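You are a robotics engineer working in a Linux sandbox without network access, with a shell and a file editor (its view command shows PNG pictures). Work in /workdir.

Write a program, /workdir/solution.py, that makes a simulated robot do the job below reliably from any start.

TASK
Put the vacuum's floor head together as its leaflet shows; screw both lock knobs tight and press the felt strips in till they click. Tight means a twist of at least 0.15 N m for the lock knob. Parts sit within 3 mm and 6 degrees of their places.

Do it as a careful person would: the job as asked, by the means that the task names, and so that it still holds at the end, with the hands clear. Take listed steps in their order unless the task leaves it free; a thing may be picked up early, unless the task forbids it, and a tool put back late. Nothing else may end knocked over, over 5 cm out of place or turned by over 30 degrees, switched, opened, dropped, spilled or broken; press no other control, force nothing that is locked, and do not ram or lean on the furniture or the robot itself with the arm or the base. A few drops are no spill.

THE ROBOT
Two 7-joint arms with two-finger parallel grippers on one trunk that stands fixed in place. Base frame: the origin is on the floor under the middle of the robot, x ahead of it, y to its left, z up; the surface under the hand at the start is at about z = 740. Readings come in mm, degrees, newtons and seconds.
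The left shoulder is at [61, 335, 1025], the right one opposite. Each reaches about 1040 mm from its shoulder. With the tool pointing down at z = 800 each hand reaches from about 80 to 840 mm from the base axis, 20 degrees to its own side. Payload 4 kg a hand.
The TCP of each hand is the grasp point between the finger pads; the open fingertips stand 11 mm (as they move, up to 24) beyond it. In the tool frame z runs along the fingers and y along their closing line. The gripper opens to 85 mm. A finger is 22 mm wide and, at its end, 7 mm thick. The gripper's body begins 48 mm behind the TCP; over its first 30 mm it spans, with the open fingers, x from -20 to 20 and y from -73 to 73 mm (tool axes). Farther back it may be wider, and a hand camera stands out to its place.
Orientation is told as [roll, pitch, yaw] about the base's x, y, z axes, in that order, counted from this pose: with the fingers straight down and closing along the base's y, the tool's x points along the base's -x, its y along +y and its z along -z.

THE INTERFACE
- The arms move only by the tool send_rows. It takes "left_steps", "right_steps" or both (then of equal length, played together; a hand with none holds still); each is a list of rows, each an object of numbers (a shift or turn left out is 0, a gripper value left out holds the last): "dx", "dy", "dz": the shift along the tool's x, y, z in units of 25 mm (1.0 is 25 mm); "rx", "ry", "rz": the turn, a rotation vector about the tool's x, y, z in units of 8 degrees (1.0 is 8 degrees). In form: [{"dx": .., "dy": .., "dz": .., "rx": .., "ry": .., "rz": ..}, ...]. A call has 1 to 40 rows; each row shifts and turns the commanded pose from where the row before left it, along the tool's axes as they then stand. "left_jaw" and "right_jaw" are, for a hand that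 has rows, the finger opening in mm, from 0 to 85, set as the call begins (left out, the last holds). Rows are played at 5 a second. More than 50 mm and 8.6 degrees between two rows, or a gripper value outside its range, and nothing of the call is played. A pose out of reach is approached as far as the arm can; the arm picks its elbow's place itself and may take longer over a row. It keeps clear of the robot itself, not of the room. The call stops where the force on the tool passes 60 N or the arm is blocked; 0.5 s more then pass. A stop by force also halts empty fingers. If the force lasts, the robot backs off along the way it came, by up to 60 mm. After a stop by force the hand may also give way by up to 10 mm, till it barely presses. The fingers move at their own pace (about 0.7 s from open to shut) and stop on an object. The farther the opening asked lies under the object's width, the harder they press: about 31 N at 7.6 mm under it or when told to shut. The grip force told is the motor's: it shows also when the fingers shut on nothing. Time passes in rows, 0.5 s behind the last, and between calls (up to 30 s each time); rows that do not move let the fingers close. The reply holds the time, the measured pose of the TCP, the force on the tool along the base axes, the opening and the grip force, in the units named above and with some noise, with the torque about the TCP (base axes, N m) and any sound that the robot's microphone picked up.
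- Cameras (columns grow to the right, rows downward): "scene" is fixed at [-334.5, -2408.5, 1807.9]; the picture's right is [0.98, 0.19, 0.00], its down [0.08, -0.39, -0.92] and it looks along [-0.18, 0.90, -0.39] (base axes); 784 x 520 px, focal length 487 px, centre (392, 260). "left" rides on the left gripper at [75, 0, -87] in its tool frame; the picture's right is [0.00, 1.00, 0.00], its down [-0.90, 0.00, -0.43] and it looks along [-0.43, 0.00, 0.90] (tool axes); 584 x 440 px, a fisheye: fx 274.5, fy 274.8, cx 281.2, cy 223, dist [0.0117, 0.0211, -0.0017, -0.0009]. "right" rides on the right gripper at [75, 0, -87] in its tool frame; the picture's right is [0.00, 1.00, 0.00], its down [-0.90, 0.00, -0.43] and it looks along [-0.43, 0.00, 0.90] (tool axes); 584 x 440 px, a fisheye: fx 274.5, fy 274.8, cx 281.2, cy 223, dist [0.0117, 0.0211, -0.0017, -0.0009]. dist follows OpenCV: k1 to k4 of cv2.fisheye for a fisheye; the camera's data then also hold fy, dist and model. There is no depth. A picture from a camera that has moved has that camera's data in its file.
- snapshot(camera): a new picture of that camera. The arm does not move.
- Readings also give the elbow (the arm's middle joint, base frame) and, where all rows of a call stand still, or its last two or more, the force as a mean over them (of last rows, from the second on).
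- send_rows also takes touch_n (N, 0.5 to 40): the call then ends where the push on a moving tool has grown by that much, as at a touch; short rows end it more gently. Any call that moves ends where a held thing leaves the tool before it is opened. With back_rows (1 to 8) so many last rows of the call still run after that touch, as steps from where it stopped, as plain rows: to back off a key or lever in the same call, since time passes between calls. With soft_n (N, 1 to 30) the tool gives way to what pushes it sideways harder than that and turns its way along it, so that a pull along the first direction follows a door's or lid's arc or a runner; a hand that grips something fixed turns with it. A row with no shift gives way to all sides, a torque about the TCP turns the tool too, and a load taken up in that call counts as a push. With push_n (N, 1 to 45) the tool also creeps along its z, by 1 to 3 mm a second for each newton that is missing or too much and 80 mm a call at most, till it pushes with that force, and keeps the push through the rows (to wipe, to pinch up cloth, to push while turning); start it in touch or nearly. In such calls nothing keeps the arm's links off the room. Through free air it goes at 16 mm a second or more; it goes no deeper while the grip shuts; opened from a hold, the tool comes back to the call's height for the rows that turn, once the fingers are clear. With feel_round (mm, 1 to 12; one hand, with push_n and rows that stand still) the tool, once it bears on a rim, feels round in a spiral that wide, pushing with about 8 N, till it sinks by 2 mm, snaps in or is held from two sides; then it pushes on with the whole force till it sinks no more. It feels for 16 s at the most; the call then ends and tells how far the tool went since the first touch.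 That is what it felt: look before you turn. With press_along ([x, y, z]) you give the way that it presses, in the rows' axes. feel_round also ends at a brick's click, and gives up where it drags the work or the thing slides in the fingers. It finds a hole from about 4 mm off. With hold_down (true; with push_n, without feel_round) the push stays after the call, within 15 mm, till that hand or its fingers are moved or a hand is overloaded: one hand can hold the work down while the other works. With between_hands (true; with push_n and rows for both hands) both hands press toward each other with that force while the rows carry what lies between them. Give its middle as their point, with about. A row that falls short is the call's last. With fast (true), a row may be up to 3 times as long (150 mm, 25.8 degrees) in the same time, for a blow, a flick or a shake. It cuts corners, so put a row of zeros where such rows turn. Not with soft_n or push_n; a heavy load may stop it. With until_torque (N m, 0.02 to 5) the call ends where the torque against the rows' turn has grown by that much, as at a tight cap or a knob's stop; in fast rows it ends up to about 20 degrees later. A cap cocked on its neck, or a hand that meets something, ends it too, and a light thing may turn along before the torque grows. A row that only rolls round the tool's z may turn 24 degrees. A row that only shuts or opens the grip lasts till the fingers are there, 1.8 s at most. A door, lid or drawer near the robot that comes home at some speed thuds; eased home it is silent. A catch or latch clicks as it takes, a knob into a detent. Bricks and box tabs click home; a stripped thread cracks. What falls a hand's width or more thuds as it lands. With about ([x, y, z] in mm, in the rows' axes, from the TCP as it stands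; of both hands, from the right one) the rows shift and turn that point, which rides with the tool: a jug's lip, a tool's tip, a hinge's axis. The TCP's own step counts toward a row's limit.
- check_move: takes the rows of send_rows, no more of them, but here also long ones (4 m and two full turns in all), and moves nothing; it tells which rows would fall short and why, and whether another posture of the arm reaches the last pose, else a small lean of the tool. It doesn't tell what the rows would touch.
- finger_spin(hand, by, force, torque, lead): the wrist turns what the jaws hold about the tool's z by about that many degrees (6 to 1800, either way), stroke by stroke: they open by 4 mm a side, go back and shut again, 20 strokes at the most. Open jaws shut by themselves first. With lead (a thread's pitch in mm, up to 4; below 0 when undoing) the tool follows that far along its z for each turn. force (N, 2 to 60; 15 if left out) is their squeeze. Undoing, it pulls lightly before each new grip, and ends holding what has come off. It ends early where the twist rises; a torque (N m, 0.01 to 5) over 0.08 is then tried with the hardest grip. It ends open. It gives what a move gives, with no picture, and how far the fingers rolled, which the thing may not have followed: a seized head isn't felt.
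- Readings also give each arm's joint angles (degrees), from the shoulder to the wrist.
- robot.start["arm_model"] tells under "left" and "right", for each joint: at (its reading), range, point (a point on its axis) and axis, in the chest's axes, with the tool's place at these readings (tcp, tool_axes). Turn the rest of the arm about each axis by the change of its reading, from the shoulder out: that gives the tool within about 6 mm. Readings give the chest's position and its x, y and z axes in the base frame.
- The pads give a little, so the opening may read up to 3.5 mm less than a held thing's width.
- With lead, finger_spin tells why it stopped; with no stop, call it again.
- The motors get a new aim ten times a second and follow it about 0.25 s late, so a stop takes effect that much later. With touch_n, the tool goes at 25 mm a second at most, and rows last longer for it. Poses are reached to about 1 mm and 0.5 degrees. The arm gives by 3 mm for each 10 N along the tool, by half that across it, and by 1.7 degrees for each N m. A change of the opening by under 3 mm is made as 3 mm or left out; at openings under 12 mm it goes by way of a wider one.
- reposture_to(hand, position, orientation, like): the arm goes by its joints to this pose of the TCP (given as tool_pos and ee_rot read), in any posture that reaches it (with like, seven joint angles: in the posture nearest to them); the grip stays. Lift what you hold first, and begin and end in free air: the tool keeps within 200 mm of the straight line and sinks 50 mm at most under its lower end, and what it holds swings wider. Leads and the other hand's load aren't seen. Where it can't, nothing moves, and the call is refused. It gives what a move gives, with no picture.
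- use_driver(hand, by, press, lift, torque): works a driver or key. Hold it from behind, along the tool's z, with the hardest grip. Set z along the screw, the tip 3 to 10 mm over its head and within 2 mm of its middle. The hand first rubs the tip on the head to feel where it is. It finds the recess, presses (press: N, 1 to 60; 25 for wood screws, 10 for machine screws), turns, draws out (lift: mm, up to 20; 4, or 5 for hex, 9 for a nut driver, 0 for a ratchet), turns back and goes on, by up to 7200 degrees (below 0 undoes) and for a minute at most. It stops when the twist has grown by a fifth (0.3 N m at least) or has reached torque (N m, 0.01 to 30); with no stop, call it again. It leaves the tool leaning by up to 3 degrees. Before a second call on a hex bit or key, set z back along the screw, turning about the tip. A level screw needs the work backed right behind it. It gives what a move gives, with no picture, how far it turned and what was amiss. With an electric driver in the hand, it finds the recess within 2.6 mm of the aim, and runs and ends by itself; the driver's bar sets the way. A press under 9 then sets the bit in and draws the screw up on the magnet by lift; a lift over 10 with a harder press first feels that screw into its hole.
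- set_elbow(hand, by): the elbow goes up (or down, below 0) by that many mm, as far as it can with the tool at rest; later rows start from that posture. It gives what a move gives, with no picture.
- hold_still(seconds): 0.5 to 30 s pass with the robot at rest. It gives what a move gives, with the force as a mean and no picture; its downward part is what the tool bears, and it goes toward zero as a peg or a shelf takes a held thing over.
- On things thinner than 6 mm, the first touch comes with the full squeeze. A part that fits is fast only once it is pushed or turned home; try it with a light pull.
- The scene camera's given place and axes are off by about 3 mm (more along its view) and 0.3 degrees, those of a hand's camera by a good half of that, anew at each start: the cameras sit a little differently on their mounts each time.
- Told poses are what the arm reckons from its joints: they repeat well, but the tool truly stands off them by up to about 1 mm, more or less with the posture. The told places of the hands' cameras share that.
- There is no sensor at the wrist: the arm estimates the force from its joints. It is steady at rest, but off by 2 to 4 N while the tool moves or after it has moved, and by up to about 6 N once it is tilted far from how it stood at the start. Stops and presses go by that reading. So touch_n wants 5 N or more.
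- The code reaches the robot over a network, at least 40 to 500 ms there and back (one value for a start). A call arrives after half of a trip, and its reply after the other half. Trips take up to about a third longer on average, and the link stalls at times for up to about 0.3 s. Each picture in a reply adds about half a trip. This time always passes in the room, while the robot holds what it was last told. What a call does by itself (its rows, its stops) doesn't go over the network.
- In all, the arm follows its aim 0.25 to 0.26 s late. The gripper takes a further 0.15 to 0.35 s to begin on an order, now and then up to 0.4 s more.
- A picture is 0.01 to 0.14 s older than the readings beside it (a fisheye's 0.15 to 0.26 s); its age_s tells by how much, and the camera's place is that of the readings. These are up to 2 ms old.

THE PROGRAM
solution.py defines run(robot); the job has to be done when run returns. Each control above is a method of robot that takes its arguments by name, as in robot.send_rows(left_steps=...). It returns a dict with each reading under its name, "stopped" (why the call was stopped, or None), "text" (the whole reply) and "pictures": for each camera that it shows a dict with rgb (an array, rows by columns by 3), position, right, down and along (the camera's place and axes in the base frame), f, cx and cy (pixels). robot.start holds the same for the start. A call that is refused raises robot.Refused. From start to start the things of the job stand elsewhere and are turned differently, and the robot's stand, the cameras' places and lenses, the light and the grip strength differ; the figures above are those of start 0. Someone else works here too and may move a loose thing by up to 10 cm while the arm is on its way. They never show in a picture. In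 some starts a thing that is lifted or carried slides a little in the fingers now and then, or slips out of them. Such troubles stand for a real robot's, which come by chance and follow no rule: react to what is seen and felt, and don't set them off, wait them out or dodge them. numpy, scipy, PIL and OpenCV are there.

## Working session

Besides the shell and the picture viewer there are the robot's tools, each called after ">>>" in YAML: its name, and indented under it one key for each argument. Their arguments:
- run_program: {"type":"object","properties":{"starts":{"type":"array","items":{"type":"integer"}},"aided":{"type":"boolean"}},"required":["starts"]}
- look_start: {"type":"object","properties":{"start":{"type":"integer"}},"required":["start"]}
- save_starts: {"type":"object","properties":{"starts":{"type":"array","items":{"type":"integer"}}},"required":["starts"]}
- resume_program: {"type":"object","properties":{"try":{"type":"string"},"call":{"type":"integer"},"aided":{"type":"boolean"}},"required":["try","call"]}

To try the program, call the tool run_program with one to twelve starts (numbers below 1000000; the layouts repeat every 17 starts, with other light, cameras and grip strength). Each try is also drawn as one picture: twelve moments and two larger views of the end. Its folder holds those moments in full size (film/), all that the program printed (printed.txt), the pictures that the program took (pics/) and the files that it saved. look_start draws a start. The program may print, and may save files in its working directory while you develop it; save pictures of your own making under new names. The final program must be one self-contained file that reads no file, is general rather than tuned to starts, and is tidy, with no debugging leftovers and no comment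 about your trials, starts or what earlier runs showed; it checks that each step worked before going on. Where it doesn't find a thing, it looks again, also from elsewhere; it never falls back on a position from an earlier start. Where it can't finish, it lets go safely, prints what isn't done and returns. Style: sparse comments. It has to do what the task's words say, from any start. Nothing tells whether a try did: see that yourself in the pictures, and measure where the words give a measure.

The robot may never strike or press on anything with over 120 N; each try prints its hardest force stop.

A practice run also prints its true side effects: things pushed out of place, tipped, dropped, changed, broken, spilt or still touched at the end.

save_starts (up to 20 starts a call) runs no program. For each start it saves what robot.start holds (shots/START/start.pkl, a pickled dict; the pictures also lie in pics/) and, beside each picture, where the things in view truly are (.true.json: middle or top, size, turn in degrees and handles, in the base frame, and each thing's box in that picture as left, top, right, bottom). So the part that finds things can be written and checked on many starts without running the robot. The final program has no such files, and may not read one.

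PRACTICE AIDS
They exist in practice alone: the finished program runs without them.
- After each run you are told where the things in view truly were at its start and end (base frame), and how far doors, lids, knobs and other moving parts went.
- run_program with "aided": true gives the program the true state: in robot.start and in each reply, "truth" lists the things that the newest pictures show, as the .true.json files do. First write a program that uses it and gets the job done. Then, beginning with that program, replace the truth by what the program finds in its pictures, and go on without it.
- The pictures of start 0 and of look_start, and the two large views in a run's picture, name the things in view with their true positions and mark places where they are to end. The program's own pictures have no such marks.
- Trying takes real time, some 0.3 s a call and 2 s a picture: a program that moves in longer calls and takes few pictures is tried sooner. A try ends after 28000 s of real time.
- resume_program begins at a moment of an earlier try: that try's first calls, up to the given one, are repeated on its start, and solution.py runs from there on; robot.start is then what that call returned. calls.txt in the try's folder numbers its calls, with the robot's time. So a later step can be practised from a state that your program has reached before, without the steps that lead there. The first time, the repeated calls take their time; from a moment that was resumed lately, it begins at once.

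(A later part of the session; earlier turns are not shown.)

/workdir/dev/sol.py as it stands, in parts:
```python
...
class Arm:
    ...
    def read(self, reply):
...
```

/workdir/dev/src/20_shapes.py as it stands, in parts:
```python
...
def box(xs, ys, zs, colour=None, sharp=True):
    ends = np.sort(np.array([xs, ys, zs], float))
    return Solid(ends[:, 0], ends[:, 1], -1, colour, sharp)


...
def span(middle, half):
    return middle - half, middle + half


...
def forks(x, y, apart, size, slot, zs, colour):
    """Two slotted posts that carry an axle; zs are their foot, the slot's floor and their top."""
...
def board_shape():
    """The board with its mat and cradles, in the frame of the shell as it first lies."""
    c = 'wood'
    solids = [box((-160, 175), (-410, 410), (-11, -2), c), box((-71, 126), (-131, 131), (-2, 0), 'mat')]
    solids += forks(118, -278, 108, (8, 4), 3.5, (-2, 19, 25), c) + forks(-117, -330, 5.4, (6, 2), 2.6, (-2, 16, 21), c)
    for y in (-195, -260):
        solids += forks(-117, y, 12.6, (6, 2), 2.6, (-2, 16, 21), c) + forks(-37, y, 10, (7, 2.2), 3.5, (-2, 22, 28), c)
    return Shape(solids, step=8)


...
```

```bash
cd /workdir/dev; sed -n 1,380p src/70_job.py
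```

```text
# The job

Step = namedtuple('Step', 'name shape seats entry rest', defaults=[0])
STEPS = [
    Step('suction throat', THROAT, [shift(33, 0, 4)], 7),
    Step('brush motor', MOTOR, [shift(25, -62.3, 16.5)], 7),
    Step('idler gear', IDLER, [shift(6.5, -94, 26.5)], 7),
    Step('bearing block', BLOCK, [shift(-18, y, 4) for y in (-110, 110)], 13),
    Step('brush roll', BRUSH, [shift(-18, 0, 26.5)], 17),
    Step('rear wheel', WHEEL, [shift(90, y, 34.8) for y in (-38, 38)], 30),
    Step('front roller', ROLLER, [shift(-50, y, 36.6) for y in (-70, 70)], 7),
    Step('sole plate', PLATE, [shift(0, 0, 40)], 15),
    Step('lock knob', KNOB, [shift(48, y, 43) for y in (-100, 100)], 12, 6.7),
    Step('felt strip', FELT, [shift(17, y, 43) for y in (-58, 58)], 5, 1.6),
]
CRADLES = {IDLER: [shift(-117, -330, 18)], BRUSH: [shift(118, -278, 22)], PLATE: [shift(25, 278, 12.4)],
           WHEEL: [shift(-37, y, 25) for y in (-195, -260)], ROLLER: [shift(-117, y, 18) for y in (-195, -260)]}
CLEAR_HEIGHT = 72
SKEWS = (0, 10, -10, 20, -20)
MOST_GOES = 24
KNOB_TURNS = 1500, 3300


class Part:
    def __init__(self, step):
        self.step, self.shape, self.name = step, step.shape, step.name
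        self.pose = self.seat = self.last_seen = self.taken_from = None
        self.held = self.width = self.gripped = self.first_seen = None
        self.fast, self.turned, self.goes, self.shunned = False, 0, 0, []


def convincing(found):
    return found.edges > 0.6 and found.colour > 0.4


def lies_level(shape, pose):
    return angle(upright(shape, pose)[:3, 2], Z) < (15 if shape is BRUSH else 4)


def put_at(shape, places, turning=np.eye(4)):
    """The shape, turned like this, standing on each of the places."""
    pose = frame(turning[:3, :3]) @ shift(*-shape.middle)
    return places @ shift(z=-apply(pose, shape.surface)[:, 2].min()) @ pose


def next_aside(shape, stops):
    """Where to try next: beside the try that got deepest. A wheel that stops high up is off along its axle."""
    if not stops:
        return 0, 0
    deepest = min(stops.values())
    best = next(aside for aside, height in stops.items() if height < deepest + 3.5)
    weights = (1, 1) if SPIN_AXIS.get(shape) is not Y else (2.5, 1) if deepest > 10 and not shape.large else (1, 2.5)
    return min((aside for aside in itertools.product(range(-4, 5), repeat=2) if aside not in stops),
               key=lambda aside: norm(np.subtract(aside, best) * weights) + 0.1 * norm(aside))


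class Job:
    def __init__(self, robot):
        self.arms = [Arm(robot, 'left'), Arm(robot, 'right')]
        self.parts = [Part(step) for step in STEPS for _ in step.seats]
        self.shell = self.board = self.working = None

    # What is where

    def body(self, part):
        return Body(part.shape, part.pose if part.seat is None else self.shell @ part.seat)

    def things(self, *but):
        bodies = [self.body(part) for part in self.parts if part.pose is not None and part not in but]
        return [Body(SHELL, self.shell)] + [Body(BRISTLES if shape is BRUSH else shape, pose) for shape, pose in bodies]

    def obstacles(self, *but):
        return self.things(*but) + [Body(shape, self.board) for shape in (BOARD, TABLE, LEAFLET)]

    def closed(self):
        return any(part.shape is PLATE and part.seat is not None for part in self.parts)

    def shell_body(self):
        return Body(CLOSED_SHELL if self.closed() else SHELL, shift(z=(self.board - self.shell)[2, 3]) @ self.shell)

    def seated(self):
        """The parts that lie in the shell in plain view."""
        return [part for part in self.parts if part.seat is not None and (part.step.rest or not self.closed())]

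    def floor(self, points):
        """The height of what a thing would rest on there."""
        height = self.board[2, 3] + TABLE.hi[2]
        slabs = [(self.board, solid.lo, solid.hi) for solid in BOARD.solids[:2]]
        slabs.append((self.shell, (-64, -125), (64, 125, 43 if self.closed() else 4)))
        for pose, lo, hi in slabs:
            local = apply(inv(pose), points)[..., :2]
            height = np.where(((local > lo[:2]) & (local < hi[:2])).all(-1), pose[2, 3] + hi[2], height)
        return height

    def settled(self, shape, pose):
        """What lies in its cradle or flat on the board is at just that height."""
        surface = apply(pose, shape.surface)
        rise = self.floor(surface.mean(0)) - surface[:, 2].min()
        for cradle in CRADLES.get(shape, []):
            if norm((self.board @ cradle - pose)[:2, 3]) < (25 if shape is PLATE else 5):
                rise = (self.board @ cradle - pose)[2, 3]
        return shift(z=rise) @ pose if abs(rise) < 2 and abs(pose[2, :3]).max() > 0.999 else pose

    def taken(self, part, pose):
        """Does another part lie where this one would be?"""
        middle = apply(pose, [part.shape.middle])
        return any(shape.distance(apply(inv(other), middle))[0] < (0 if shape.large else 3) or (
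            shape is part.shape and apart(shape, other, pose)[0] < 10) for shape, other in self.things(part)[1:])

    def rests_at(self, part, seat):
        """Does the part lie in the seat, or on it and still to be fastened?"""
        place = self.shell @ seat
        off = untwist(inv(place) @ nearest_twin(part.shape, part.pose, place))
        return norm(off[:2]) < 2.5 and -2 < off[2] < 2 + part.step.rest * (not part.fast) and norm(off[3:]) < 4

    # Looking

    def use(self, arm):
        """Gives the work to this arm and takes the other one out of its way."""
        if self.working is not arm:
            self.arms[arm is self.arms[0]].park()
            self.working = arm
        return arm

    @property
    def height(self):
        return self.board[2, 3] + CLEAR_HEIGHT + 30

    def views(self, arm, wishes):
        """Pictures from those of the viewpoints that the arm reaches."""
        views = []
        for wish in wishes:
            goal = self.use(arm).viewpoint(*wish)
            with suppress(OutOfReach):
                arm.travel(shift(z=max(0, self.height - 15 - goal[2, 3])) @ goal, self.height, jaw=85)
                views.append(arm.look())
        return views

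    def close_views(self, arm, place, rolls, distance=170, slant=22):
        rolls = sorted(rolls, key=lambda roll: abs(roll - arm.wrist(arm.pose)[2]))
        return self.views(arm, [(place, roll, distance, slant) for roll in rolls])

    def sweep(self, arm, extra_roll=0):
        stops = ((-90, 60, -135), (-90, 300, -135), (110, 300, -135), (110, 300, 0), (-90, 300, 0), (-90, 60, 0))
        return self.views(arm, [(apply(self.board, (x, arm.out * y, 0)), arm.out * (roll + extra_roll), 280, 8)
                                for x, y, roll in stops])

    def nearest_arm(self, place):
        return min(self.arms, key=lambda arm: abs(norm((place - arm.shoulder)[:2]) - 480) - 60 * (arm is self.working)
                   + max(0, -arm.out * place[1] - 150))

    def evidence(self, part, pose, views):
        return Evidence(part.shape, apply(pose, part.shape.middle), views, self.things(part), self.board)

    def find_shell(self):
        views = [arm.first_view for arm in self.arms]
        grids = np.dstack([*np.mgrid[250:900:8, -450:450:8], np.full((82, 113), 780)])[None]
        for arm, x in itertools.product(self.arms, (400, 600, 0)):
            for place in spots(SHELL, views, [], grids, 2):
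                evidence = Evidence(SHELL, place, views, [], reach=80)
                poses = np.array([shift(*place[:2], 751) @ turn(Z, yaw) for yaw in range(0, 360, 10)])
                pose = evidence.sift(poses[evidence.match(poses)[0].argmax()], (25, 25, 1, 0.1, 0.1, 8), rounds=10)
                both = [finding(evidence, evidence.sift(pose @ turn(Z, flip), (12, 12, 1, 0.1, 0.1, 4)),
                                (4, 4, 2, 0.1, 0.1, 2)) for flip in (0, 180)]
                found = max(both, key=lambda found: found.score)
                if found.colour > 0.6:
                    self.shell = self.board = level(found.pose)
                    return
            if x:
                with suppress(OutOfReach):
                    self.use(arm).travel(arm.viewpoint(np.array([x, arm.out * 120, 750]), -arm.out * 90, 380, 10), 1000)
                    views.append(arm.look())
        raise Trouble('the shell was not found')

    def feel_height(self, arm):
        """The shell's height, from a touch on its floor."""
        spot = tool_pose(apply(self.shell, (-25, 0, 3.2 + tip_depth(0))), 180)
        arm.travel(shift(z=10) @ spot, self.height, jaw=0)
        arm.move(shift(z=-8) @ spot, 1, touch_n=6)
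        height = self.shell[2, 3] + (arm.pose - spot)[2, 3]
        arm.move(shift(z=60) @ spot)
        return height

    def calibrate(self, arm):
        """Measures how the hand's camera sits, and makes both arms agree on where the shell is."""
        sweep = ((140, (0, 0)), (90, (18, 0)), (30, (0, -20)), (-30, (0, 18)), (-90, (18, 0)), (-140, (-15, -15)))
        views = self.views(arm, [(apply(self.shell, (10, 0, 27)), arm.out * roll, 215, 15, lean) for roll, lean in sweep])
        shell, arm.mount, support = max((calibrate(views, self.shell @ shift(*nudge)) for nudge in (
            (0, 0, 0), (2, 2, 0), (-2, -2, 0))), key=lambda result: result[2])
        if support < 0.4:
            raise Trouble(f'the {arm.side} camera could not be calibrated')
        if arm is self.arms[0]:
            self.shell = level(shell)
        rise = self.feel_height(arm) - shell[2, 3]
        note('floor touch', rise, untwist(arm.mount), support)
        if abs(rise) < 3:
            shell, arm.mount, support = calibrate(views, shift(z=rise) @ shell, 0.1)
        if arm is self.arms[0]:
            self.shell = self.board = level(shell)
        arm.offset = (self.shell - shell)[:3, 3]
        arm.aim, arm.pose = shift(*arm.offset) @ arm.aim, shift(*arm.offset) @ arm.pose
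        for view in views:
            view.told = shift(*arm.offset) @ view.told
            view.set_mount(arm.mount)
        note('calibrated', arm.side, untwist(arm.mount), arm.offset, support, len(views), self.shell)
        return views

    def by_leaflet(self, place):
        x, y, _ = apply(inv(self.board), place)
        return x > LEAFLET.lo[0] and abs(y) < LEAFLET.hi[1]

    def credible(self, part, found):
        """Is it a real part? Near the leaflet, which shows pictures of parts, it has to lie on the table."""
        skin = apply(found.pose, part.shape.skin)
        if self.by_leaflet(skin.mean(0)) and (found.edges < 0.62 or (skin[:, 2] - self.floor(skin)).min() > 3):
            return False
        return (found.edges > 0.48 and found.colour > 0 and found.edges + 0.5 * found.colour > 0.72
                and not self.taken(part, found.pose))

    def likely_places(self, part, views, count, heights=(6,)):
        grid = apply(self.board, np.dstack([*np.mgrid[-200:260:4, -540:540:4], np.zeros((115, 270))]))
        grid[..., 2] = self.floor(grid)
        places = spots(part.shape, views, self.things(), np.array([grid + height * Z for height in heights]), 20)
        places = [place for place in places if not self.taken(part, shift(*place - part.shape.middle))]
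        return sorted(places, key=self.by_leaflet)[:count]

    def find(self, parts, views):
        """Looks in the pictures for these like parts: in their cradles, then where their colour shows."""
        shape, missing = parts[0].shape, list(parts)

        def candidates():
            for pose in (self.board @ cradle for cradle in CRADLES.get(shape, [])):
                yield refine(self.evidence(parts[0], pose, best_views(pose[:3, 3], views, 3)), pose)
            for place in self.likely_places(missing[0], views, len(missing) + 3):
                near = best_views(place, views, 3)
                if near and not self.taken(missing[0], shift(*place - shape.middle)):
                    yield search(shape, place, near, self.things(), self.board, self.floor)

        doubtful = []
        for found in candidates():
            note('candidate', parts[0], found.pose, found[1:])
            if convincing(found) and self.credible(missing[0], found):
                missing.pop(0).pose = found.pose
                if not missing:
                    return
            else:
                doubtful.append(found)
        for found in sorted(doubtful, key=lambda found: -found.edges):
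            if missing and self.credible(missing[0], found):
                missing.pop(0).pose = found.pose

    def survey(self):
        self.find_shell()
        views = []
        for arm in self.arms:
            views += self.calibrate(arm) + self.sweep(arm)
        for step in sorted(STEPS, key=lambda step: (step.shape not in CRADLES, step.shape in (MOTOR, BLOCK))):
            self.find([part for part in self.parts if part.step is step], views)

    def inspect(self, arm, part, place):
        """Looks at a place from close by and sets the part's pose, or None if it is not there."""
        distance = max(170, 1.7 * part.shape.radius)
        views, found = self.close_views(arm, place, (-60, 60), distance), None
        if part.pose is not None and len(views) == 2:
            found = refine(self.evidence(part, part.pose, views), part.pose)
            note('refined', part, found.pose, found[1:])
        if found is None or not convincing(found) or not lies_level(part.shape, found.pose):
            views += self.close_views(arm, place, (150, 0, -150)[:3 - len(views)], distance)
            found = search(part.shape, place, views, self.things(part), self.board, self.floor)
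            note('searched', part, found.pose, found[1:])
        part.pose = None
        if self.credible(part, found):
            part.pose, part.last_seen = self.settled(part.shape, found.pose), apply(found.pose, part.shape.middle)

    def hunt(self, part):
        """Looks for a part whose place is not known: round where it was last, then everywhere."""
        def places():
            if part.last_seen is not None and part.shape.large:
                yield part.last_seen
            elif part.last_seen is not None:
                views = self.close_views(self.nearest_arm(part.last_seen), part.last_seen, (-120, 0, 120), 250, 14)
                yield from self.likely_places(part, views, 3, (6, 22, 40))
            views = [view for arm in self.arms for view in self.sweep(arm, 130 * (part.goes % 2))]
            yield from self.likely_places(part, views, 4, (6, 22, 40))

        for place in places():
            note('hunt at', part, shift(*place - part.shape.middle))
            self.inspect(self.nearest_arm(place), part, place)
            if part.pose is not None:
                return
        part.goes += 4
        raise Trouble(f'the {part.name} was not found')

    def follow_shell(self, view, *others):
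        """The shell lies loose on its mat, so it is measured anew in each near picture."""
        others = [*others, *map(self.body, self.seated())]
        about = frame(origin=view.at_height(view.centre, self.shell[2, 3] + 30))
        pose, support = fit(self.shell_body(), [view], others, (3, 3, 0.3, 0.12, 0.12, 1.5),
                            (5, 4, 3, 2, 1.4, 1, 0.8, 0.8), about)
        note('shell', untwist(inv(self.shell) @ pose), support, pose)
        if support < 0.35:
            raise Trouble('the shell is no longer where it was')
        self.shell = about @ swing(pose[:3, 2], Z) @ inv(about) @ pose

    def looks_seated(self, part, views):
        evidence = self.evidence(part, self.shell @ part.seat, views)
        pose, support = fit(self.body(part), views, evidence.others, (2, 2, 0.4, 1, 1, 2), (2, 2, 1.4, 1, 0.8))
        off, area = apart(part.shape, pose, self.shell @ part.seat), evidence.match(pose[None])[2][0]
        note('  still in', part, support, off, area)
        return area < 300 or (support > 0.4 and off[0] < 2.5 and off[1] < 4)

    def review(self):
        """Looks over the work afresh: where the shell lies, and whether its parts are still in."""
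        (shape, known), middle = self.shell_body(), apply(self.shell, (10, 0, 27))
        views = self.close_views(self.nearest_arm(middle), middle, (-70, 70), 230, 12)
        evidence = Evidence(shape, middle, views, [], reach=110)
        poses = np.array([shift(x, y) @ known @ turn(Z, yaw) for x, y, yaw in itertools.product(
            range(-100, 101, 25), range(-100, 101, 25), range(-40, 41, 20))])
        moved = evidence.sift(poses[evidence.match(poses)[0].argmax()], (15, 15, 0.1, 0.1, 0.1, 10), rounds=10)
        others = [self.body(part) for part in self.parts
                  if part in self.seated() or (part.seat is None and part.pose is not None)]
        pose, support = max((fit(Body(shape, pose), views, others, (4, 4, 0.3, 0.1, 0.1, 2), (5, 4, 3, 2, 1.4, 1, 0.8))
                             for pose in (known, moved)), key=lambda result: result[1])
        note('review', untwist(inv(self.shell) @ moved), untwist(inv(self.shell) @ pose), support, pose)
        if support < 0.4:
            return
        self.shell = level(pose)
        for part in self.seated():
            place = apply(self.shell @ part.seat, part.shape.middle)
            if not self.looks_seated(part, views) and not self.looks_seated(part, self.close_views(
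                    self.working, place, (-60, 60), max(170, 1.7 * part.shape.radius), 14)):
                part.pose, part.seat = self.shell @ part.seat, None

    # Planning

    def resting_places(self, part, seat, near):
        """Frames on free parts of the board, and what each costs on the way on to the seat."""
        places = apply(self.board, [(x, y, -2) for x in range(-125, 150, 20) for y in range(-370, 380, 20)])
        clutter = np.vstack([apply(pose, shape.surface) for shape, pose in self.obstacles(part)])
        clutter = clutter[clutter[:, 2] > self.board[2, 3] - 1]
        room = cKDTree(clutter[:, :2]).query(places[:, :2])[0] - part.shape.radius
        room[self.floor(places) > self.board[2, 3] - 1] = 0
        tools = np.array([tool_pose(p + 30 * Z, 0) for p in [*places, (self.shell @ seat)[:3, 3]]])
        stretches = [arm.wrist(tools)[0] for arm in self.arms]
        reach = np.min([np.maximum(stretch[:-1], stretch[-1]) for stretch in stretches], axis=0)
        costs = 15 / room.clip(1, 40) + 20 * (reach - 0.92).clip(0) + norm(places - near, axis=1) / 600
        chosen = []
        for k in np.argsort(costs):
            if len(chosen) < 5 and room[k] > 8 and all(norm(places[k] - places[j]) > 70 for j in chosen):
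                chosen.append(k)
        return (np.array([shift(*places[k]) @ turn(Z, yaw) for k in chosen for yaw in range(0, 360, 20)]),
                np.repeat(costs[chosen], 18))

    def upright_poses(self, part, places, costs):
        """Where the part may be set down the right way up."""
        if part.shape.large:
            return variants(part.shape, self.board @ CRADLES[part.shape][0] if part.taken_from is None else part.taken_from)
        if part.shape is FELT:
            # A strip may be let go leaning: it falls flat.
            return (np.concatenate([put_at(FELT, places, turn(Y, lean)) for lean in (0, 20, -20)]),
                    np.r_[costs, costs + 1.2, costs + 1.2])
        return put_at(part.shape, places), costs

    def arm_costs(self):
        return {arm: 0.3 * (arm is not self.working) for arm in self.arms}

    def direct_plan(self, part, seat):
        covers = part.shape is PLATE and norm((part.pose - self.shell)[:2, 3]) < 170 and not self.rests_at(part, seat)
        if covers or not lies_level(part.shape, part.pose):
            return None
        return best_plan(self.arm_costs(), self.body(part), holds(part.shape), *variants(part.shape, self.shell @ seat),
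                         self.obstacles(part), part.shunned, 4 if part.step.rest else 25)

    def staging_plan(self, part, seat):
        """A plan that stands the part up; else one that lays it so that this can be done next; else any that moves it."""
        shape, body, others = part.shape, self.body(part), self.obstacles(part)
        places, costs = (None, None) if shape.large else self.resting_places(part, seat, part.pose[:3, 3])
        uprights = self.upright_poses(part, places, costs)

        def plan(ways, *choices):
```

```bash
cd /workdir/dev; sed -n 381,720p src/70_job.py
```

```text
            return best_plan(self.arm_costs(), body, ways, *map(np.concatenate, zip(*choices)), others, part.shunned, 52, SKEWS)

        found = plan(holds(shape), uprights)
        if found or shape.large:
            return found or plan(holds(shape, True), uprights)
        top = top_side(part.pose)
        halfway = [pose for side in ([X, -X] if top[2] < -0.5 else [top])
                   for pose in put_at(shape, places[:36:3], swing(side, Z))
                   if best_plan(self.arm_costs(), Body(shape, pose), holds(shape), *uprights, others, [], 48)]
        halfway = np.reshape(halfway, (-1, 4, 4)), np.full(len(halfway), costs[0] + 1.5)
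        return (len(halfway[0]) and plan(holds(shape), halfway)) or plan(
            holds(shape, True), uprights, halfway, (put_at(shape, places, part.pose), costs + 3))

    def standoff(self, plan):
        """Where the hand stops for a last look before it takes a thing."""
        tips = apply(plan.pick, (0, 0, tip_depth(plan.opening)))[2]
        return plan.arm.eased(plan.pick @ shift(z=-max(25, (self.shell[2, 3] + 58 - tips) / -plan.pick[2, 2])))

    def plan(self, part, seat):
        """A plan that the arm can follow, and whether it leads to the seat."""
        for _ in range(6):
            direct = self.direct_plan(part, seat)
            plan = direct or self.staging_plan(part, seat)
            if not plan:
                break
            arm, place = self.use(plan.arm), plan.target @ plan.hold.tool
            taking = [(self.standoff(plan), self.height), (plan.pick, 0)]
            if arm.can_follow(taking + [(place, self.height + 10)]):
                return plan, bool(direct)
            note('out of reach', part, arm.side, arm.in_reach(taking))
            part.shunned.append((arm, place if arm.in_reach(taking) else plan.pick, 6))
        raise Trouble(f'no grip reaches the {part.name}')

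    # Taking and putting

    def grasp(self, part, plan):
        arm, hold = plan.arm, plan.hold
        arm.travel(self.standoff(plan), self.height, jaw=85)
        view = arm.look()
        evidence = self.evidence(part, part.pose, [view])
        pose, edges = fit(self.body(part), [view], evidence.others, (2, 2, 0.15, 0.5, 0.5, 2))
        _, (colour,), (area,) = evidence.match(pose[None])
        note('before grip', part, pose, colour, edges, area, apart(part.shape, pose, part.pose))
        if area < 150:
            pose = part.pose
        elif edges < 0.3 or colour < -0.2 or apart(part.shape, pose, part.pose)[0] > 4:
            raise Trouble(f'the {part.name} is no longer where it was')
        pick = pose @ inv(part.pose) @ plan.pick
        part.pose = pose
        arm.jaws(plan.opening)
        stopped = arm.move(pick @ shift(z=-14), 5, touch_n=10) or arm.close_in(
            [pick @ shift(z=-d) for d in (9, 5, 2, 0)], touch_n=8)
        if hold.feel and not stopped:
            arm.move(arm.aim @ shift(z=hold.feel), 0.5, touch_n=5)
        miss = untwist(inv(arm.pose) @ pick)
        note('at grip', miss, stopped)
        if norm(miss[:2]) > 2.5 or miss[2] > 2.8:
            raise Trouble(f'something is in the way at the {part.name}')
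        arm.jaws(max(0, hold.width - 8))
        miss = untwist(inv(arm.pose) @ pick)
        note('gripped', arm.gap, arm.squeeze, miss)
        if not arm.holds(hold.width, askew=True):
            raise Trouble(f'the {part.name} was not gripped well')
        part.held, part.pose = twist(miss * (1, 0, 1, 0, 1, 0)) @ inv(hold.tool), None
        part.width, arm.clicked = hold.width, False

    @staticmethod
    def seen_in_hand(shape, held, view, slack=(0.4, 0.5, 1.2, 0.5, 2, 0.7)):
        about = frame(view.tool[:3, :3], apply(view.tool @ held, shape.middle))
        pose, support = fit(Body(shape, view.tool @ held), [view], (), slack, about=about)
        return inv(view.tool) @ pose, support

    def lift(self, arm, part):
        view = arm.look()
        part.gripped, support = self.seen_in_hand(part.shape, part.held, view, (2, 1, 0.05, 0.5, 0.7, 0.7))
        note('in hand', part, view.tool @ part.gripped, apply(part.gripped, part.shape.middle) - apply(part.held, part.shape.middle), support)
        part.held, part.first_seen = part.gripped, self.seen_in_hand(part.shape, part.gripped, view)[0]
        part.fast, part.turned = False, 0
        stopped = arm.move(shift(z=14) @ arm.aim, 4, touch_n=15)
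        if stopped:
            raise Trouble(f'the {part.name} did not come up: {stopped}')
        self.check_grip(arm, part, askew=True)

    def follow_part(self, part, view):
        """Measures how far the part has slid in the fingers since it was gripped."""
        middle = shift(*apply(part.gripped, part.shape.middle))
        slides = [shift(z=z) for z in (0, -2.5, 2.5, 5, 7.5)]
        if part.shape.radius > 28:
            slides += [middle @ shift(z=z) @ turn(Y, by) @ inv(middle) for z in (0, 3.5) for by in (-5, 5)]
        fits = [self.seen_in_hand(part.shape, slide @ part.gripped, view) for slide in slides]
        seen, support = max(fits, key=lambda entry: entry[1] + 0.12 * (entry is fits[0]))
        part.held = seen @ inv(part.first_seen) @ part.gripped
        note('in hand', part, view.tool @ part.held, untwist(inv(middle) @ part.held @ inv(part.gripped) @ middle), support, fits[0][1])
        if support < 0.3:
            raise Trouble(f'the {part.name} has shifted in the hand')

    @staticmethod
    def check_grip(arm, part, askew=False):
        if not arm.holds(part.width, askew):
            raise Trouble(f'the {part.name} slipped in the hand')

    def carry(self, arm, part, goal):
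        hang = max((tool[2, 3] - apply(tool @ part.held, part.shape.surface)[:, 2].min()) for tool in (arm.aim, goal))
        arm.travel(goal, max(self.height, self.shell[2, 3] + CLEAR_HEIGHT + hang), step=25)
        self.check_grip(arm, part, askew=True)

    def insert(self, arm, part, seat):
        """Lets the held part down into its seat, trying a little to the side where it meets a rim."""
        entry, rest, stops = part.step.entry, part.step.rest, {}
        hover = max(entry + 14, 48 - apply(seat, part.shape.surface)[:, 2].min())

        def goal(rise, aside=(0, 0)):
            return self.shell @ shift(*aside, rise) @ seat @ inv(part.held)

        def height():
            return (arm.pose - goal(0))[2, 3]

        self.check_grip(arm, part)
        self.carry(arm, part, goal(hover))
        for _ in range(11):
            view, aside = arm.look(), next_aside(part.shape, stops)
            self.follow_part(part, view)
            if part.shape is not PLATE:
                self.follow_shell(view, Body(part.shape, view.tool @ part.held))
            stopped = arm.close_in([goal(rise, aside) for rise in np.linspace(hover - 3, entry + 2, 4)], touch_n=8)
            stopped = stopped or arm.close_in(
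                [goal(rise, aside) for rise in [*np.arange(entry - 6, rest + 8, -7), rest - 5]], 1, touch_n=7)
            note('down', aside, height(), (arm.pose - goal(0, aside))[:2, 3], stopped)
            if rest + 1.5 < height() < entry + 2:
                arm.move(shift(z=rest - 6 - height()) @ arm.aim, 1, touch_n=9)
                note('down again', height(), (arm.pose - goal(0, aside))[:2, 3])
            self.check_grip(arm, part)
            if height() < rest + 1.5:
                return
            stops[aside] = height()
            arm.move(shift(z=max(hover - height(), 3)) @ arm.aim, 4)
        raise Trouble(f'the {part.name} does not go into its seat')

    def set_down(self, arm, part, target):
        goal = target @ inv(part.held)
        self.carry(arm, part, shift(z=20) @ goal)
        stopped = arm.close_in([shift(z=rise) @ goal for rise in (15, 11, 8)], 3, touch_n=8) or arm.move(
            shift(z=-12) @ goal @ twist(arm.lag), 1, touch_n=6)
        if stopped:
            arm.move(shift(z=1.5) @ arm.aim)
        note('set down', (arm.pose - goal)[2, 3], stopped)
        self.let_go(arm, part)

    @staticmethod
    def draw_back(arm):
        arm.jaws(arm.gap + 4)
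        arm.play([arm.aim @ shift(z=-d) for d in (2, 4, 6, 10, 16, 23, 30)])

    def let_go(self, arm, part):
        part.last_seen = apply(arm.pose @ part.held, part.shape.middle)
        part.pose, part.held = upright(part.shape, arm.pose @ part.held), None
        self.draw_back(arm)

    def confirm(self, arm, part):
        """Checks in a picture that the part lies in its seat."""
        arm.travel(arm.eased(shift(z=max(0, self.shell[2, 3] + 85 - arm.aim[2, 3])) @ arm.aim), 0, jaw=85)
        view = arm.look()
        self.follow_shell(view)
        if not self.looks_seated(part, [view]):
            part.seat = None
            raise Trouble(f'the {part.name} does not sit in its place')

    @staticmethod
    def screw(arm, part):
        """Turns the knob down its stud until it is tight; one that jams early is undone and started again."""
        for _ in range(8):
            rolled, stopped = arm.spin(1800, 0.22)
            part.turned += rolled
            note('spin', rolled, stopped, arm.pose[:3, 3])
            if 'torque' in stopped and part.turned > KNOB_TURNS[0]:
                arm.spin(20, 0.32)
                return
            if 'torque' in stopped:
                arm.spin(-part.turned - 180, 0.32)
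                part.turned = 0
            elif stopped or part.turned > KNOB_TURNS[1]:
                break
        raise Trouble(f'the {part.name} did not get tight')

    def press(self, arm, part, seat):
        """Presses on the felt with the shut fingers, harder and harder, until it clicks."""
        top = frame(arm.aim[:3, :3], apply(self.shell @ seat, (0, 0, FELT.hi[2]))) @ shift(z=-tip_depth(0))

        def touch():
            arm.close_in([shift(z=rise) @ top for rise in (12, 8, 5)])
            arm.move(shift(z=-4) @ top @ twist(arm.lag), 1, touch_n=6)
            return (arm.pose - top)[2, 3]

        arm.jaws(0)
        before = touch()
        for force in (12, 20, 28, 36, 45):
            if not arm.clicked:
                arm.send([STILL] * 4, push_n=force)
        arm.aim = arm.pose
        note('pressed', before, (arm.pose - top)[2, 3], arm.clicked)
        home = arm.clicked or (before < 3.5 and before - touch() > 0.9)
        arm.move(shift(z=25) @ top, 6)
        if not home:
            raise Trouble(f'the {part.name} did not click')

    def put_in(self, part, seat):
        """One go at a part; it ends with the part in its seat, or better placed for the next go."""
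        if part.pose is not None:
            plan, part.last_seen = self.direct_plan(part, seat), apply(part.pose, part.shape.middle)
            self.inspect(plan.arm if plan else self.nearest_arm(part.last_seen), part, part.last_seen)
        if part.pose is None:
            self.hunt(part)
        there = self.rests_at(part, seat)
        if there and part.fast:
            part.seat = seat
            return
        plan, direct = self.plan(part, seat)
        arm, target = plan.arm, inv(self.shell) @ plan.target
        note('plan', part, direct, arm.side, plan.hold.width, plan.opening, plan.hold.cost, tilt(plan.pick), tilt(plan.target @ plan.hold.tool), angle(plan.target[:3, 2], Z), plan.target[:3, 3])
        part.shunned.append((arm, plan.pick, 1))
        if direct and norm((part.pose - self.shell)[:2, 3]) > 170 and (part.taken_from is None or not part.shape.large):
            part.taken_from = part.pose
        if direct and part.shape is PLATE and not there:
            arm.travel(shift(z=65) @ plan.target @ plan.hold.tool, self.height, jaw=85)
            self.follow_shell(arm.look())
        self.grasp(part, plan)
        if not (there and direct and part.step.rest and part.turned < KNOB_TURNS[1]):
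            self.lift(arm, part)
            if not direct:
                self.set_down(arm, part, plan.target)
                return
            self.insert(arm, part, target)
        if part.shape is KNOB:
            self.screw(arm, part)
        self.let_go(arm, part)
        if part.shape is FELT:
            self.press(arm, part, seat)
        part.seat, part.fast = seat, True
        self.confirm(arm, part)
        following, _ = self.next_go()
        if following is None or following.shape is PLATE:
            self.review()

    def put_aside(self, arm, part):
        """Sets the held part down where it came from, or on a free part of the board."""
        choices = [] if part.taken_from is None else [(variants(part.shape, part.taken_from)[0], 0)]
        if part.shape.large:
            choices.append((self.upright_poses(part, None, None)[0], 0))
        else:
            places, costs = self.resting_places(part, part.step.seats[0], arm.pose[:3, 3])
            choices += [self.upright_poses(part, places, costs), (put_at(part.shape, places, arm.pose @ part.held), costs + 3)]
        targets = np.concatenate([poses for poses, _ in choices])
        tools, others = targets @ inv(part.held), self.obstacles(part)
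        costs = np.concatenate([np.broadcast_to(costs, len(poses)) for poses, costs in choices])
        costs = costs + 3 * arm.strain(tools) ** 2 + tilt(tools) / 25
        for k in sorted(np.argsort(costs)[:30], key=lambda k: costs[k] + crowding(clearance(tools[k], part.width + 4, others))):
            if arm.in_reach([(tools[k], self.height + 10)]):
                return self.set_down(arm, part, targets[k])
        arm.move(shift(z=self.board[2, 3] - arm.aim[2, 3]) @ arm.aim, 3, touch_n=6)
        return self.let_go(arm, part)

    def free_hand(self):
        """After trouble: sets down what the hand still holds, and draws the hand back."""
        arm, part = self.working, next((part for part in self.parts if part.held is not None), None)
        if part is None:
            self.draw_back(arm)
        elif arm.holds(part.width, askew=True) and not part.turned:
            self.put_aside(arm, part)
        else:
            dropped = arm.gap < part.width - 3.5
            self.let_go(arm, part)
            if dropped:
                part.pose, part.last_seen[2] = None, self.floor(part.last_seen) + 10

    def next_go(self):
        """A part for the first empty seat, and that seat."""
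        for step in STEPS:
            for seat in step.seats:
                if not any(part.seat is seat for part in self.parts):
                    loose = [part for part in self.parts if part.step is step and part.seat is None]
                    return min(loose, key=lambda part: (-part.goes, np.inf if part.pose is None else part.pose[1, 3])), seat
        return None, None

    def assemble(self):
        (part, seat), upset = self.next_go(), False
        while part or upset:
            checkpoint(self, part, seat, upset)
            try:
                if upset:
                    self.free_hand()
                    if part and part.pose is None:
                        self.hunt(part)
                    self.review()
                else:
                    self.put_in(part, seat)
                upset = False
            except Trouble as trouble:
                print(f'Trying again: {trouble}')
                note('TROUBLE', trouble)
                upset = part is not None
            if part:
                part.goes += 1
                if part.goes > MOST_GOES and part.seat is None:
                    raise Failure(f'the {part.name} could not be put in')
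            part, seat = self.next_go()

    def finish(self):
        """Leaves the hands empty and clear of the work."""
        if any(part.held is not None for part in self.parts) or (self.working and self.working.squeeze > 5):
            with suppress(Trouble):
                self.free_hand()
        for arm in self.arms:
            try:
                arm.park()
            except Trouble as trouble:
                print(f'Not parked: {trouble}')


def run(robot):
    job = Job(robot)
    try:
        job.survey()
        job.assemble()
    except (Trouble, Failure) as reason:
        print(f'Stopped: {reason}. Not done:', ', '.join(part.name for part in job.parts if part.seat is None))
    job.finish()
```

```bash
cd /workdir/dev; cat e_log.py; echo ------; cat mkresume.py; echo ------; cat rs.py; echo -----; cat t_state.py; echo -----; cat t_down.py; echo ----; cat build.py; cat lg.sh; cat both.sh; head -c 1500 src/25_colours.py
```

```text
import pickle as _pk, time as _time, os as _os, traceback as _tb
_LOG = open('log.txt', 'w')
class _S: truth = []; t = 0; calls = 0; shots = []; t0 = _time.time(); job = None; last = None
def _truth_of(name, pose, shape):
    ts = [t for t in _S.truth if t['name'] == name]
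    if not ts: return '(no truth)'
    c = apply(pose, {SHELL: (41, 0, 27), PLATE: (27, 0, 6), ROLLER: (0, 0, 0), WHEEL: (0, 0, 0), IDLER: (0, 0, 0), BRUSH: (0, 0, 0)}.get(shape, shape.middle))
    t = min(ts, key=lambda t: norm(c - t['centre']))
    yaw = heading(pose[:3, 1]) - 90 if SPIN_AXIS.get(shape) is Y else yaw_of(pose)
    return 'err%s dyaw %.1f tilt %.0f/%s true%s' % (c - t['centre'], (yaw - t['yaw'] - 90 + 90) % 180 - 90, angle(pose[:3, 2], Z), t['tilt'], [int(v) for v in t['centre']])
def note(*a):
    np.set_printoptions(precision=2, suppress=True, linewidth=200)
    part = [x for x in a if isinstance(x, Part)]
    def f(x):
        if isinstance(x, (float, np.floating)): return '%.2f' % x
        if isinstance(x, tuple): return '(' + ' '.join(f(y) for y in x) + ')'
        if isinstance(x, Part): return x.name
        if isinstance(x, np.ndarray) and x.shape == (4, 4):
            name, shape = (part[0].name, part[0].shape) if part else ('floor head shell', SHELL)
            return '@%s y%.1f ' % (np.round(x[:3, 3], 1), yaw_of(x)) + (_truth_of(name, x, shape) if a[0] not in ('stand up',) else '')
        if isinstance(x, str) and x.startswith('stopped in'): return x[:60]
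        return str(x)
    print('#%d t%.0f' % (_S.calls, _S.t), *map(f, a), file=_LOG, flush=True)
def checkpoint(job, step, seat):
    state = dict(shell=job.shell, board=job.board, working=job.working and job.working.side, step=STEPS.index(step), seat=[k for k, s in enumerate(step.seats) if s is seat][0],
                 parts=[{k: v for k, v in vars(p).items() if k not in ('step', 'shape', 'failed')} for p in job.parts],
                 arms=[{k: v for k, v in vars(a).items() if k not in ('robot', 'first_view', 'reply')} for a in job.arms])
    _pk.dump(state, open('state_%03d.pkl' % _S.calls, 'wb'))
    note('==== GO', step.name, 'real %.0f' % (_time.time() - _S.t0))
class _Spy:
    def __init__(self, robot): self._r = robot; self.start = robot.start; self.Refused = robot.Refused
    def __getattr__(self, name):
        fn = getattr(self._r, name)
        def call(**k):
            r = fn(**k); _S.calls += 1; _S.t = r.get('t', _S.t); _S.last = r
            if name == 'snapshot': _S.truth = r.get('truth') or []
            extra = [l for l in r['text'].split('\n') if l and not l.startswith(('left', 'right', 'chest', 't:', 'stopped in'))] if name != 'snapshot' else []
            if extra: note('   reply', name, extra)
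            if name != 'snapshot' and r.get('stopped') and 'as much as was asked' not in r['stopped']: note('   stop', ' ' + r['stopped'])
            return r
        return call
_look = Arm.look
def _logged_look(self, *a):
    v = _look(self, *a); pic = dict(_S.last['pictures'][self.side]); pic.pop('rgb')
    _S.shots.append(dict(call=_S.calls, pic=pic, told=v.told, tool=v.tool, gap=v.gap, mount=self.mount, wood=self.wood, side=self.side, truth=_S.truth,
        shell=_S.job.shell, board=_S.job.board, parts=[(p.name, p.pose, p.held, p.seat) for p in _S.job.parts]))
    return v
Arm.look = _logged_look
_TRACE = open('trace.txt', 'w')
_play = Arm.play
def _logged_play(self, poses, jaw=None, **o):
    r = _play(self, poses, jaw, **o); np.set_printoptions(precision=2, suppress=True, linewidth=250)
    print('#%d' % _S.calls, self.side, len(poses), 'to', poses[-1][:3, 3], 'aim', (self.aim - poses[-1])[:3, 3], 'at', (self.pose - poses[-1])[:3, 3], untwist(self.pose @ inv(poses[-1]))[3:],
          'lag', self.lag[:3], 'F', self.force, 'q', self.reply[self.side + '_joint angles'], 'STOP' if r else '', file=_TRACE, flush=True)
    return r
Arm.play = _logged_play
_mh = Job.measure_held
def _logged_mh(part, view, *a):
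    ts = [np.array(t['centre'], float) for t in _S.truth if t['name'] == part.name]
    if ts: note('true in hand', apply(inv(view.tool), min(ts, key=lambda c: norm(c - view.tool[:3, 3]))))
    return _mh(part, view, *a)
Job.measure_held = staticmethod(_logged_mh)
_init = Job.__init__
def _logged_init(self, robot): _init(self, robot); _S.job = self
Job.__init__ = _logged_init
_run = run
def run(robot):
    try: _main(_Spy(robot))
    except Exception: note(_tb.format_exc()); print(_tb.format_exc()[-600:])
    finally: _pk.dump(_S.shots, open('shots.pkl', 'wb')); note('END real %.0f' % (_time.time() - _S.t0))
_main = _run
------
import sys, base64
# usage: mkresume.py state.pkl body.py  -> builds solution.py that restores the job and calls _go(job, state)
state=base64.b64encode(open(sys.argv[1],'rb').read()).decode()
open('/tmp/e_resume.py','w').write('''
import base64 as _b64
_STATE = _pk.loads(_b64.b64decode(%r))
def _restore(robot):
    job = Job.__new__(Job); _S.job = job; job.robot = robot; job.arms = []
    for d in _STATE['arms']:
        a = Arm.__new__(Arm); a.__dict__.update(d); a.robot = robot; job.arms.append(a)
    job.parts = [Part(step) for step in STEPS for _ in step.seats]
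    for p, d in zip(job.parts, _STATE['parts']): p.__dict__.update(d)
    job.shell, job.board = _STATE['shell'], _STATE['board']
    job.working = next(a for a in job.arms if a.side == _STATE['working'])
    job.__dict__.update(_STATE.get('more', {}))
    r = robot.hold_still(seconds=0.5)
    for a in job.arms: a.read(r)
    return job
def _main(robot): _go(_restore(robot))
def _go(job):
    for k, step in enumerate(STEPS):
        for j, seat in enumerate(step.seats):
            if (k, j) >= (_STATE['step'], _STATE['seat']): job.install(step, seat)
    for arm in job.arms: job.park(arm)
'''%state+(open(sys.argv[2]).read() if len(sys.argv)>2 else ''))
import subprocess; subprocess.run(['python3','/workdir/dev/build.py','/workdir/dev/e_log.py','/tmp/e_resume.py'])
------
"""views from a logged run"""
from ds import *
import os
from PIL import Image
sol.note=lambda *a: None
class Run:
    def __init__(s, run):
        s.dir=f'/workdir/runs/{run}'; s.shots={x['call']:x for x in pickle.load(open(s.dir+'/shots.pkl','rb'))}
        s.files=sorted((f for f in os.listdir(s.dir+'/pics') if f.endswith('.png') and not f.startswith('000_')),key=lambda f:int(f.split('_')[0]))
        s.calls=[l.split() for l in open(s.dir+'/calls.txt') if l[0].isdigit()]
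    def file(s, call):
        return s.files[len(s.files)-len(s.shots)+sorted(s.shots).index(call)]
    def view(s, call):
        x=s.shots[call]; pic=dict(x['pic']); pic['rgb']=np.array(Image.open(f"{s.dir}/pics/{s.file(call)}").convert('RGB'))
        v=View(pic,x['told'],x['tool'],x['gap'],x['mount'],x['wood']); v.shot=x; return v
    def views(s,a,b): return [s.view(c) for c in s.shots if a<=c<=b]
    def job(s, call):
        x=s.shots[call]; n=int(s.dir.split('start')[1])%17
        class R: start=pickle.load(open(f'/workdir/shots/{n}/start.pkl','rb'))
        job=Job(R); job.shell,job.board=x['shell'],x['board']
        for p,(name,pose,held,seat) in zip(job.parts,x['parts']): p.pose,p.held,p.seat=pose,held,seat
        job.working=[a for a in job.arms if a.side==x['side']][0]
        return job
-----
from ds import *
sol.note=lambda *a: None
def restore(path):
    st=pickle.load(open(path,'rb')); n=int(path.split('start')[1].split('/')[0])%17
    class R: start=pickle.load(open(f'/workdir/shots/{n}/start.pkl','rb'))
    job=Job(R); job.shell,job.board=st['shell'],st['board']
    for p,d in zip(job.parts,st['parts']): vars(p).update(d)
    job.working=[a for a in job.arms if a.side==st['working']][0]
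    return job,STEPS[st['step']],STEPS[st['step']].seats[st['seat']]
if __name__=='__main__':
    job,step,seat=restore(sys.argv[1])
    for p in job.parts:
        if p.step is step and p.seat is None and p.pose is not None:
            t0=time.time(); plan,direct=job.plan(p,seat)
            print(p.name,p.pose[:3,3],direct,plan and (plan.arm.side,plan.hold.width,plan.hold.cost,plan.opening,tilt(plan.pick),tilt(plan.target@plan.hold.tool),angle(plan.target[:3,2],Z),plan.target[:3,3]),time.time()-t0)
-----
import re,sys,glob,collections
out=collections.defaultdict(list)
for run in sorted(sum((glob.glob('/workdir/runs/'+a+'_start*') for a in sys.argv[1:]),[])):
    name=side=None; seq=[]
    for l in open(run+'/log.txt'):
        if '==== GO' in l or 'END' in l:
            if seq: out[name].append(run[-2:].strip('t')+side[0]+':'+'/'.join(seq))
            seq=[]; name=l.split('GO ')[-1].split(' real')[0]
        elif ' plan ' in l: side='left' if ' left ' in l else 'right'
        elif re.search(r' down \(',l):
            m=re.search(r'down \((.*?)\) (\S+) \[.*?\] \[(.*?)\]',l); v=[float(x) for x in m[3].split()]
            seq.append('%.1f'%float(m[2])+('(%.1f,%.1f)'%(v[0],v[1]) if name=='rear wheel' else ''))
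for k,v in out.items(): print(k,' '.join(v))
----
import sys, glob
parts=sorted(glob.glob('/workdir/dev/src/[0-9]*.py'))
txt=''.join(open(p).read() for p in parts).rstrip()+'\n'
open('/workdir/dev/sol.py','w').write(txt)
for extra in sys.argv[1:]: txt+='\n\n'+open(extra).read()
open('/workdir/solution.py','w').write(txt)
#!/bin/bash
# lg.sh run from to [width]
grep -v "candidate\|still in\|true in hand" /workdir/runs/$1/log.txt | awk -v a=$2 -v b=$3 '{n=substr($1,2)+0} n>=a && n<=b' | sed 's/ dyaw/ dy/; s/true\[/T[/; s/stopped in row \([0-9]*\).*/STOP\1/; s/  */ /g; s/\[ /[/g; s/ \]/]/g; s/ tilt 0\/0//; s/^\(#[0-9]*\) t[0-9]*/\1/' | cut -c1-${4:-150}
export OMP_NUM_THREADS=1 OPENBLAS_NUM_THREADS=1
(python3 $1 008_start1 009_start19 009_start20 009_start23 009_start25 > /tmp/o1 & python3 $1 009_start27 009_start30 009_start31 009_start33 >/tmp/o2; wait); cat /tmp/o1 /tmp/o2
# Colours as Gaussian mixtures over tints less the board's tint: weight, mean and whitening matrix

COLOURS = {
    'wood': [(0.85, 0.00, -0.01, -0.06, 37.4, 11.8, 22.8, 0.6, -1.8, 3.4),
             (0.12, 0.03, -0.07, -0.45, 30.1, 11.3, 10.4, 0.9, -2.3, 2.1),
             (0.028, 0.08, -0.07, -1.10, 20.8, 1.0, 12.4, -0.1, -0.5, 2.5)],
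    'green': [(0.74, -0.42, 0.12, -0.36, 22.0, -4.0, 30.5, -1.1, -1.4, 4.0),
              (0.26, -0.47, 0.10, -0.70, 14.5, -9.4, 19.3, -1.0, -2.1, 2.4)],
    'mat': [(1, -0.20, 0.31, -1.05, 32.1, 4.0, 30.8, -0.6, 0.6, 3.1)],
    'grey': [(0.72, -0.16, 0.29, -0.32, 33.6, 12.6, 24.8, 0.5, -1.0, 3.0),
             (0.28, -0.03, 0.13, -0.71, 20.6, 6.9, 4.9, -0.4, -0.8, 2.7)],
    'purple': [(0.71, 0.28, 1.02, -0.60, 24.4, -13.9, 4.8, -0.4, 1.9, 2.3),
               (0.29, 0.32, 1.08, -1.17, 14.3, -5.7, 4.4, -1.3, 0.8, 2.0)],
    'teal': [(0.61, -1.01, 0.27, -0.84, 3.1, 1.0, 29.8, -0.7, -0.3, 1.5),
             (0.39, -0.79, 0.14, -0.89, 4.5, 15.5, 13.3, -1.1, -1.4, 2.8)],
    'steel': [(0.64, -0.15, 0.28, -0.11, 38.2, 13.2, 30.5, 0.2, -0.2, 2.5),
              (0.36, 0.00, 0.00, -0.58, 23.2, 8.0, 8.1, 0.3, -0.9, 3.1)],
    'black': [(0.77, -0.06, 0.21, -1.60, 19.2, 10.7, 8.9, 0.2, -0.4, 2.1),
              (0.23, 0.18, 0.00, -1.42, 7.1, 0.5, 5.6, 0.3, 0.1, 1.7)],
    'brass': [(1, 0.14, -0.92, -0.32, 15.2, 2.4, 2.1, 1.9, -0.7, 2.8)],
    'white': [(0.85, -0.12, 0.21, 0.00, 33.3, 15.4, 23.7, 0.3, -2.1, 2.7),
              (0.15, -0.03, 0.10, -0.77
```

```bash
cd /workdir/dev; python3 - <<'E'
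p='src/20_shapes.py'; s=open(p).read()
s=s.replace("""    for y in (-195, -260):
        solids += forks(-117, y""","""    solids += [box((-40, 90), span(y, 5), (-2, 12), c) for y in (173, 383)] + [box((121, 135), (260, 296), (-2, 12), c)]
    for y in (-195, -260):
        solids += forks(-117, y""")
open(p,'w').write(s)
E
python3 t_down.py 013 014 | grep -i "knob\|felt"; cat ds.py; cat t_survey.py
```

```text
lock knob 34l:6.0 34l:5.9 40l:6.5 40l:6.2 56l:5.2 56l:5.5 61l:8.7 61l:5.5 65r:10.1/7.9 65r:10.1/7.7 65l:8.8 66l:5.8 66l:6.0
felt strip 34r:0.1 34l:1.1 40r:1.0 56l:0.9 56l:1.0 61l:0.9 61l:0.7 65l:2.3 65l:2.6 66l:1.7 66l:1.4
import pickle, glob, sys, time
import numpy as np, cv2
np.set_printoptions(precision=2, suppress=True, linewidth=200)
import sol
from sol import *
RUNS = ['008_start1'] + ['009_start%d' % s for s in (19, 20, 23, 25, 27, 30, 31, 33)]
def load(run, mounts=None):
    shots = pickle.load(open(f'/workdir/runs/{run}/shots.pkl', 'rb'))
    views = []
    for s in shots:
        v = View(s['pic'], camera_pose(s['pic']), s['tool'], s['gap'], (mounts or {}).get(s['side'], np.eye(4)), s['wood'])
        v.tag, v.side, v.truth = s['tag'], s['side'], s['truth']
        views.append(v)
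    return views
def shell_truth(views):
    for v in views:
        for t in v.truth:
            if 'shell' in t['name']: return shift(t['centre'][0] - 41, t['centre'][1], 751)
def draw(view, bodies, scale=2, crop=None, others=(), colour=(0, 255, 0)):
    im = cv2.resize(view.rgb, None, fx=scale, fy=scale, interpolation=cv2.INTER_CUBIC)
    pts = []
    for b in bodies:
        uv = view.edges(b, [o for o in list(bodies) + list(others) if o is not b])[1]
        pts.append(uv)
        for u in uv: cv2.circle(im, tuple(np.round(((u + .5) * scale - .5) * 16).astype(int)), 12, colour, -1, cv2.LINE_AA, 4)
    if crop is not None:
        c = view.project(apply(bodies[0].pose, bodies[0].shape.middle)) * scale
        im = cv2.getRectSubPix(im, (crop * scale, crop * scale), (float(c[0]), float(c[1])))
    return im
def tile(ims, cols, path):
    h, w = max(i.shape[0] for i in ims), max(i.shape[1] for i in ims)
    out = np.zeros((h * -(-len(ims) // cols), w * cols, 3), np.uint8)
    for k, i in enumerate(ims): out[k // cols * h:k // cols * h + i.shape[0], k % cols * w:k % cols * w + i.shape[1]] = i
    cv2.imwrite(path, out[..., ::-1])
MOUNTS = pickle.load(open('/workdir/dev/mounts.pkl', 'rb'))
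def ortho(view, x0, x1, y0, y1, z, px=2, T=np.eye(4)):
    xs, ys = np.arange(x1, x0, -1 / px), np.arange(y1, y0, -1 / px)
    P = apply(T, np.dstack([*np.meshgrid(xs, ys, indexing='ij'), np.full((len(xs), len(ys)), z)]))
    uv = view.project(P)
    return lookup(view.rgb, uv), lookup(view.open, uv)
SHAPES = {'bearing block': BLOCK, 'front roller': ROLLER, 'rear wheel': WHEEL, 'brush motor': MOTOR, 'idler gear': IDLER, 'brush roll': BRUSH,
          'suction throat': THROAT, 'sole plate': PLATE, 'lock knob': KNOB, 'felt strip': FELT, 'floor head shell': SHELL}
def truth_body(t):
    s = SHAPES[t['name']]
    P = shift(*t['centre']) @ turn(Z, t['yaw'] + 90)
    if s is SHELL: return Body(s, P @ shift(-41, 0, -27))
    if s is PLATE: return Body(s, P @ shift(-27, 0, -6))
    if s in (ROLLER, WHEEL, IDLER, BRUSH): return Body(s, P)
    P = P @ shift(*-s.middle)
    if not t['tilt']: P[2, 3] = t['foot_top_z'][0]
    return Body(s, P)
from ds import *
def note(tag,part,pose,*a): LOG.append('%s %s %s %.0f %s'%(tag,part.name,apply(inv(T)@pose,part.shape.middle),angle(pose[:3,2],Z),np.array(a[0])))
sol.note=note
class R: pass
for run in sys.argv[1:]:
    LOG=[]
    vs=load(run,MOUNTS[run]); T=shell_truth(vs); n=int(run.split('start')[1])%17
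    R.start=pickle.load(open(f'/workdir/shots/{n}/start.pkl','rb'))
    job=Job(R); t0=time.time()
    try: job.find_shell(); print(run,'shell',untwist(inv(T)@job.shell),'%.1fs'%(time.time()-t0))
    except AttributeError: print(run,'shell needs a look')
    job.shell=job.board=T@shift(z=.8)
    vs=[v for v in vs if v.tag in('cal','survey')]
    t0=time.time()
    for step in sorted(STEPS, key=lambda step: (step.shape not in CRADLES, step.shape in (MOTOR, BLOCK))):
        job.find([part for part in job.parts if part.step is step], vs)
    print('  %.1fs'%(time.time()-t0),len(LOG),'candidates')
    truth={(t['name'],tuple(t['centre'])):t for v in vs for t in v.truth}.values()
    for t in truth:
        if t['name'] not in SHAPES or 'shell' in t['name']: continue
        tb=truth_body(t); ps=[p for p in job.parts if p.shape is tb.shape and p.pose is not None]
        d=min([(*apart(tb.shape,p.pose,tb.pose),angle(p.pose[:3,2],Z)) for p in ps],default=(999,0,0))
        loose=tb.shape not in CRADLES
        if d[0]>3 or (abs(d[2]-t['tilt'])>7 if loose and t['tilt'] else d[1]>5):
            print('  BAD',t['name'],apply(inv(T),t['centre']),t['tilt'],np.round(d,1)); print('\n'.join('      '+l for l in LOG if t['name'] in l))
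    open(f'/tmp/log_{run}','w').write('\n'.join(LOG))
```

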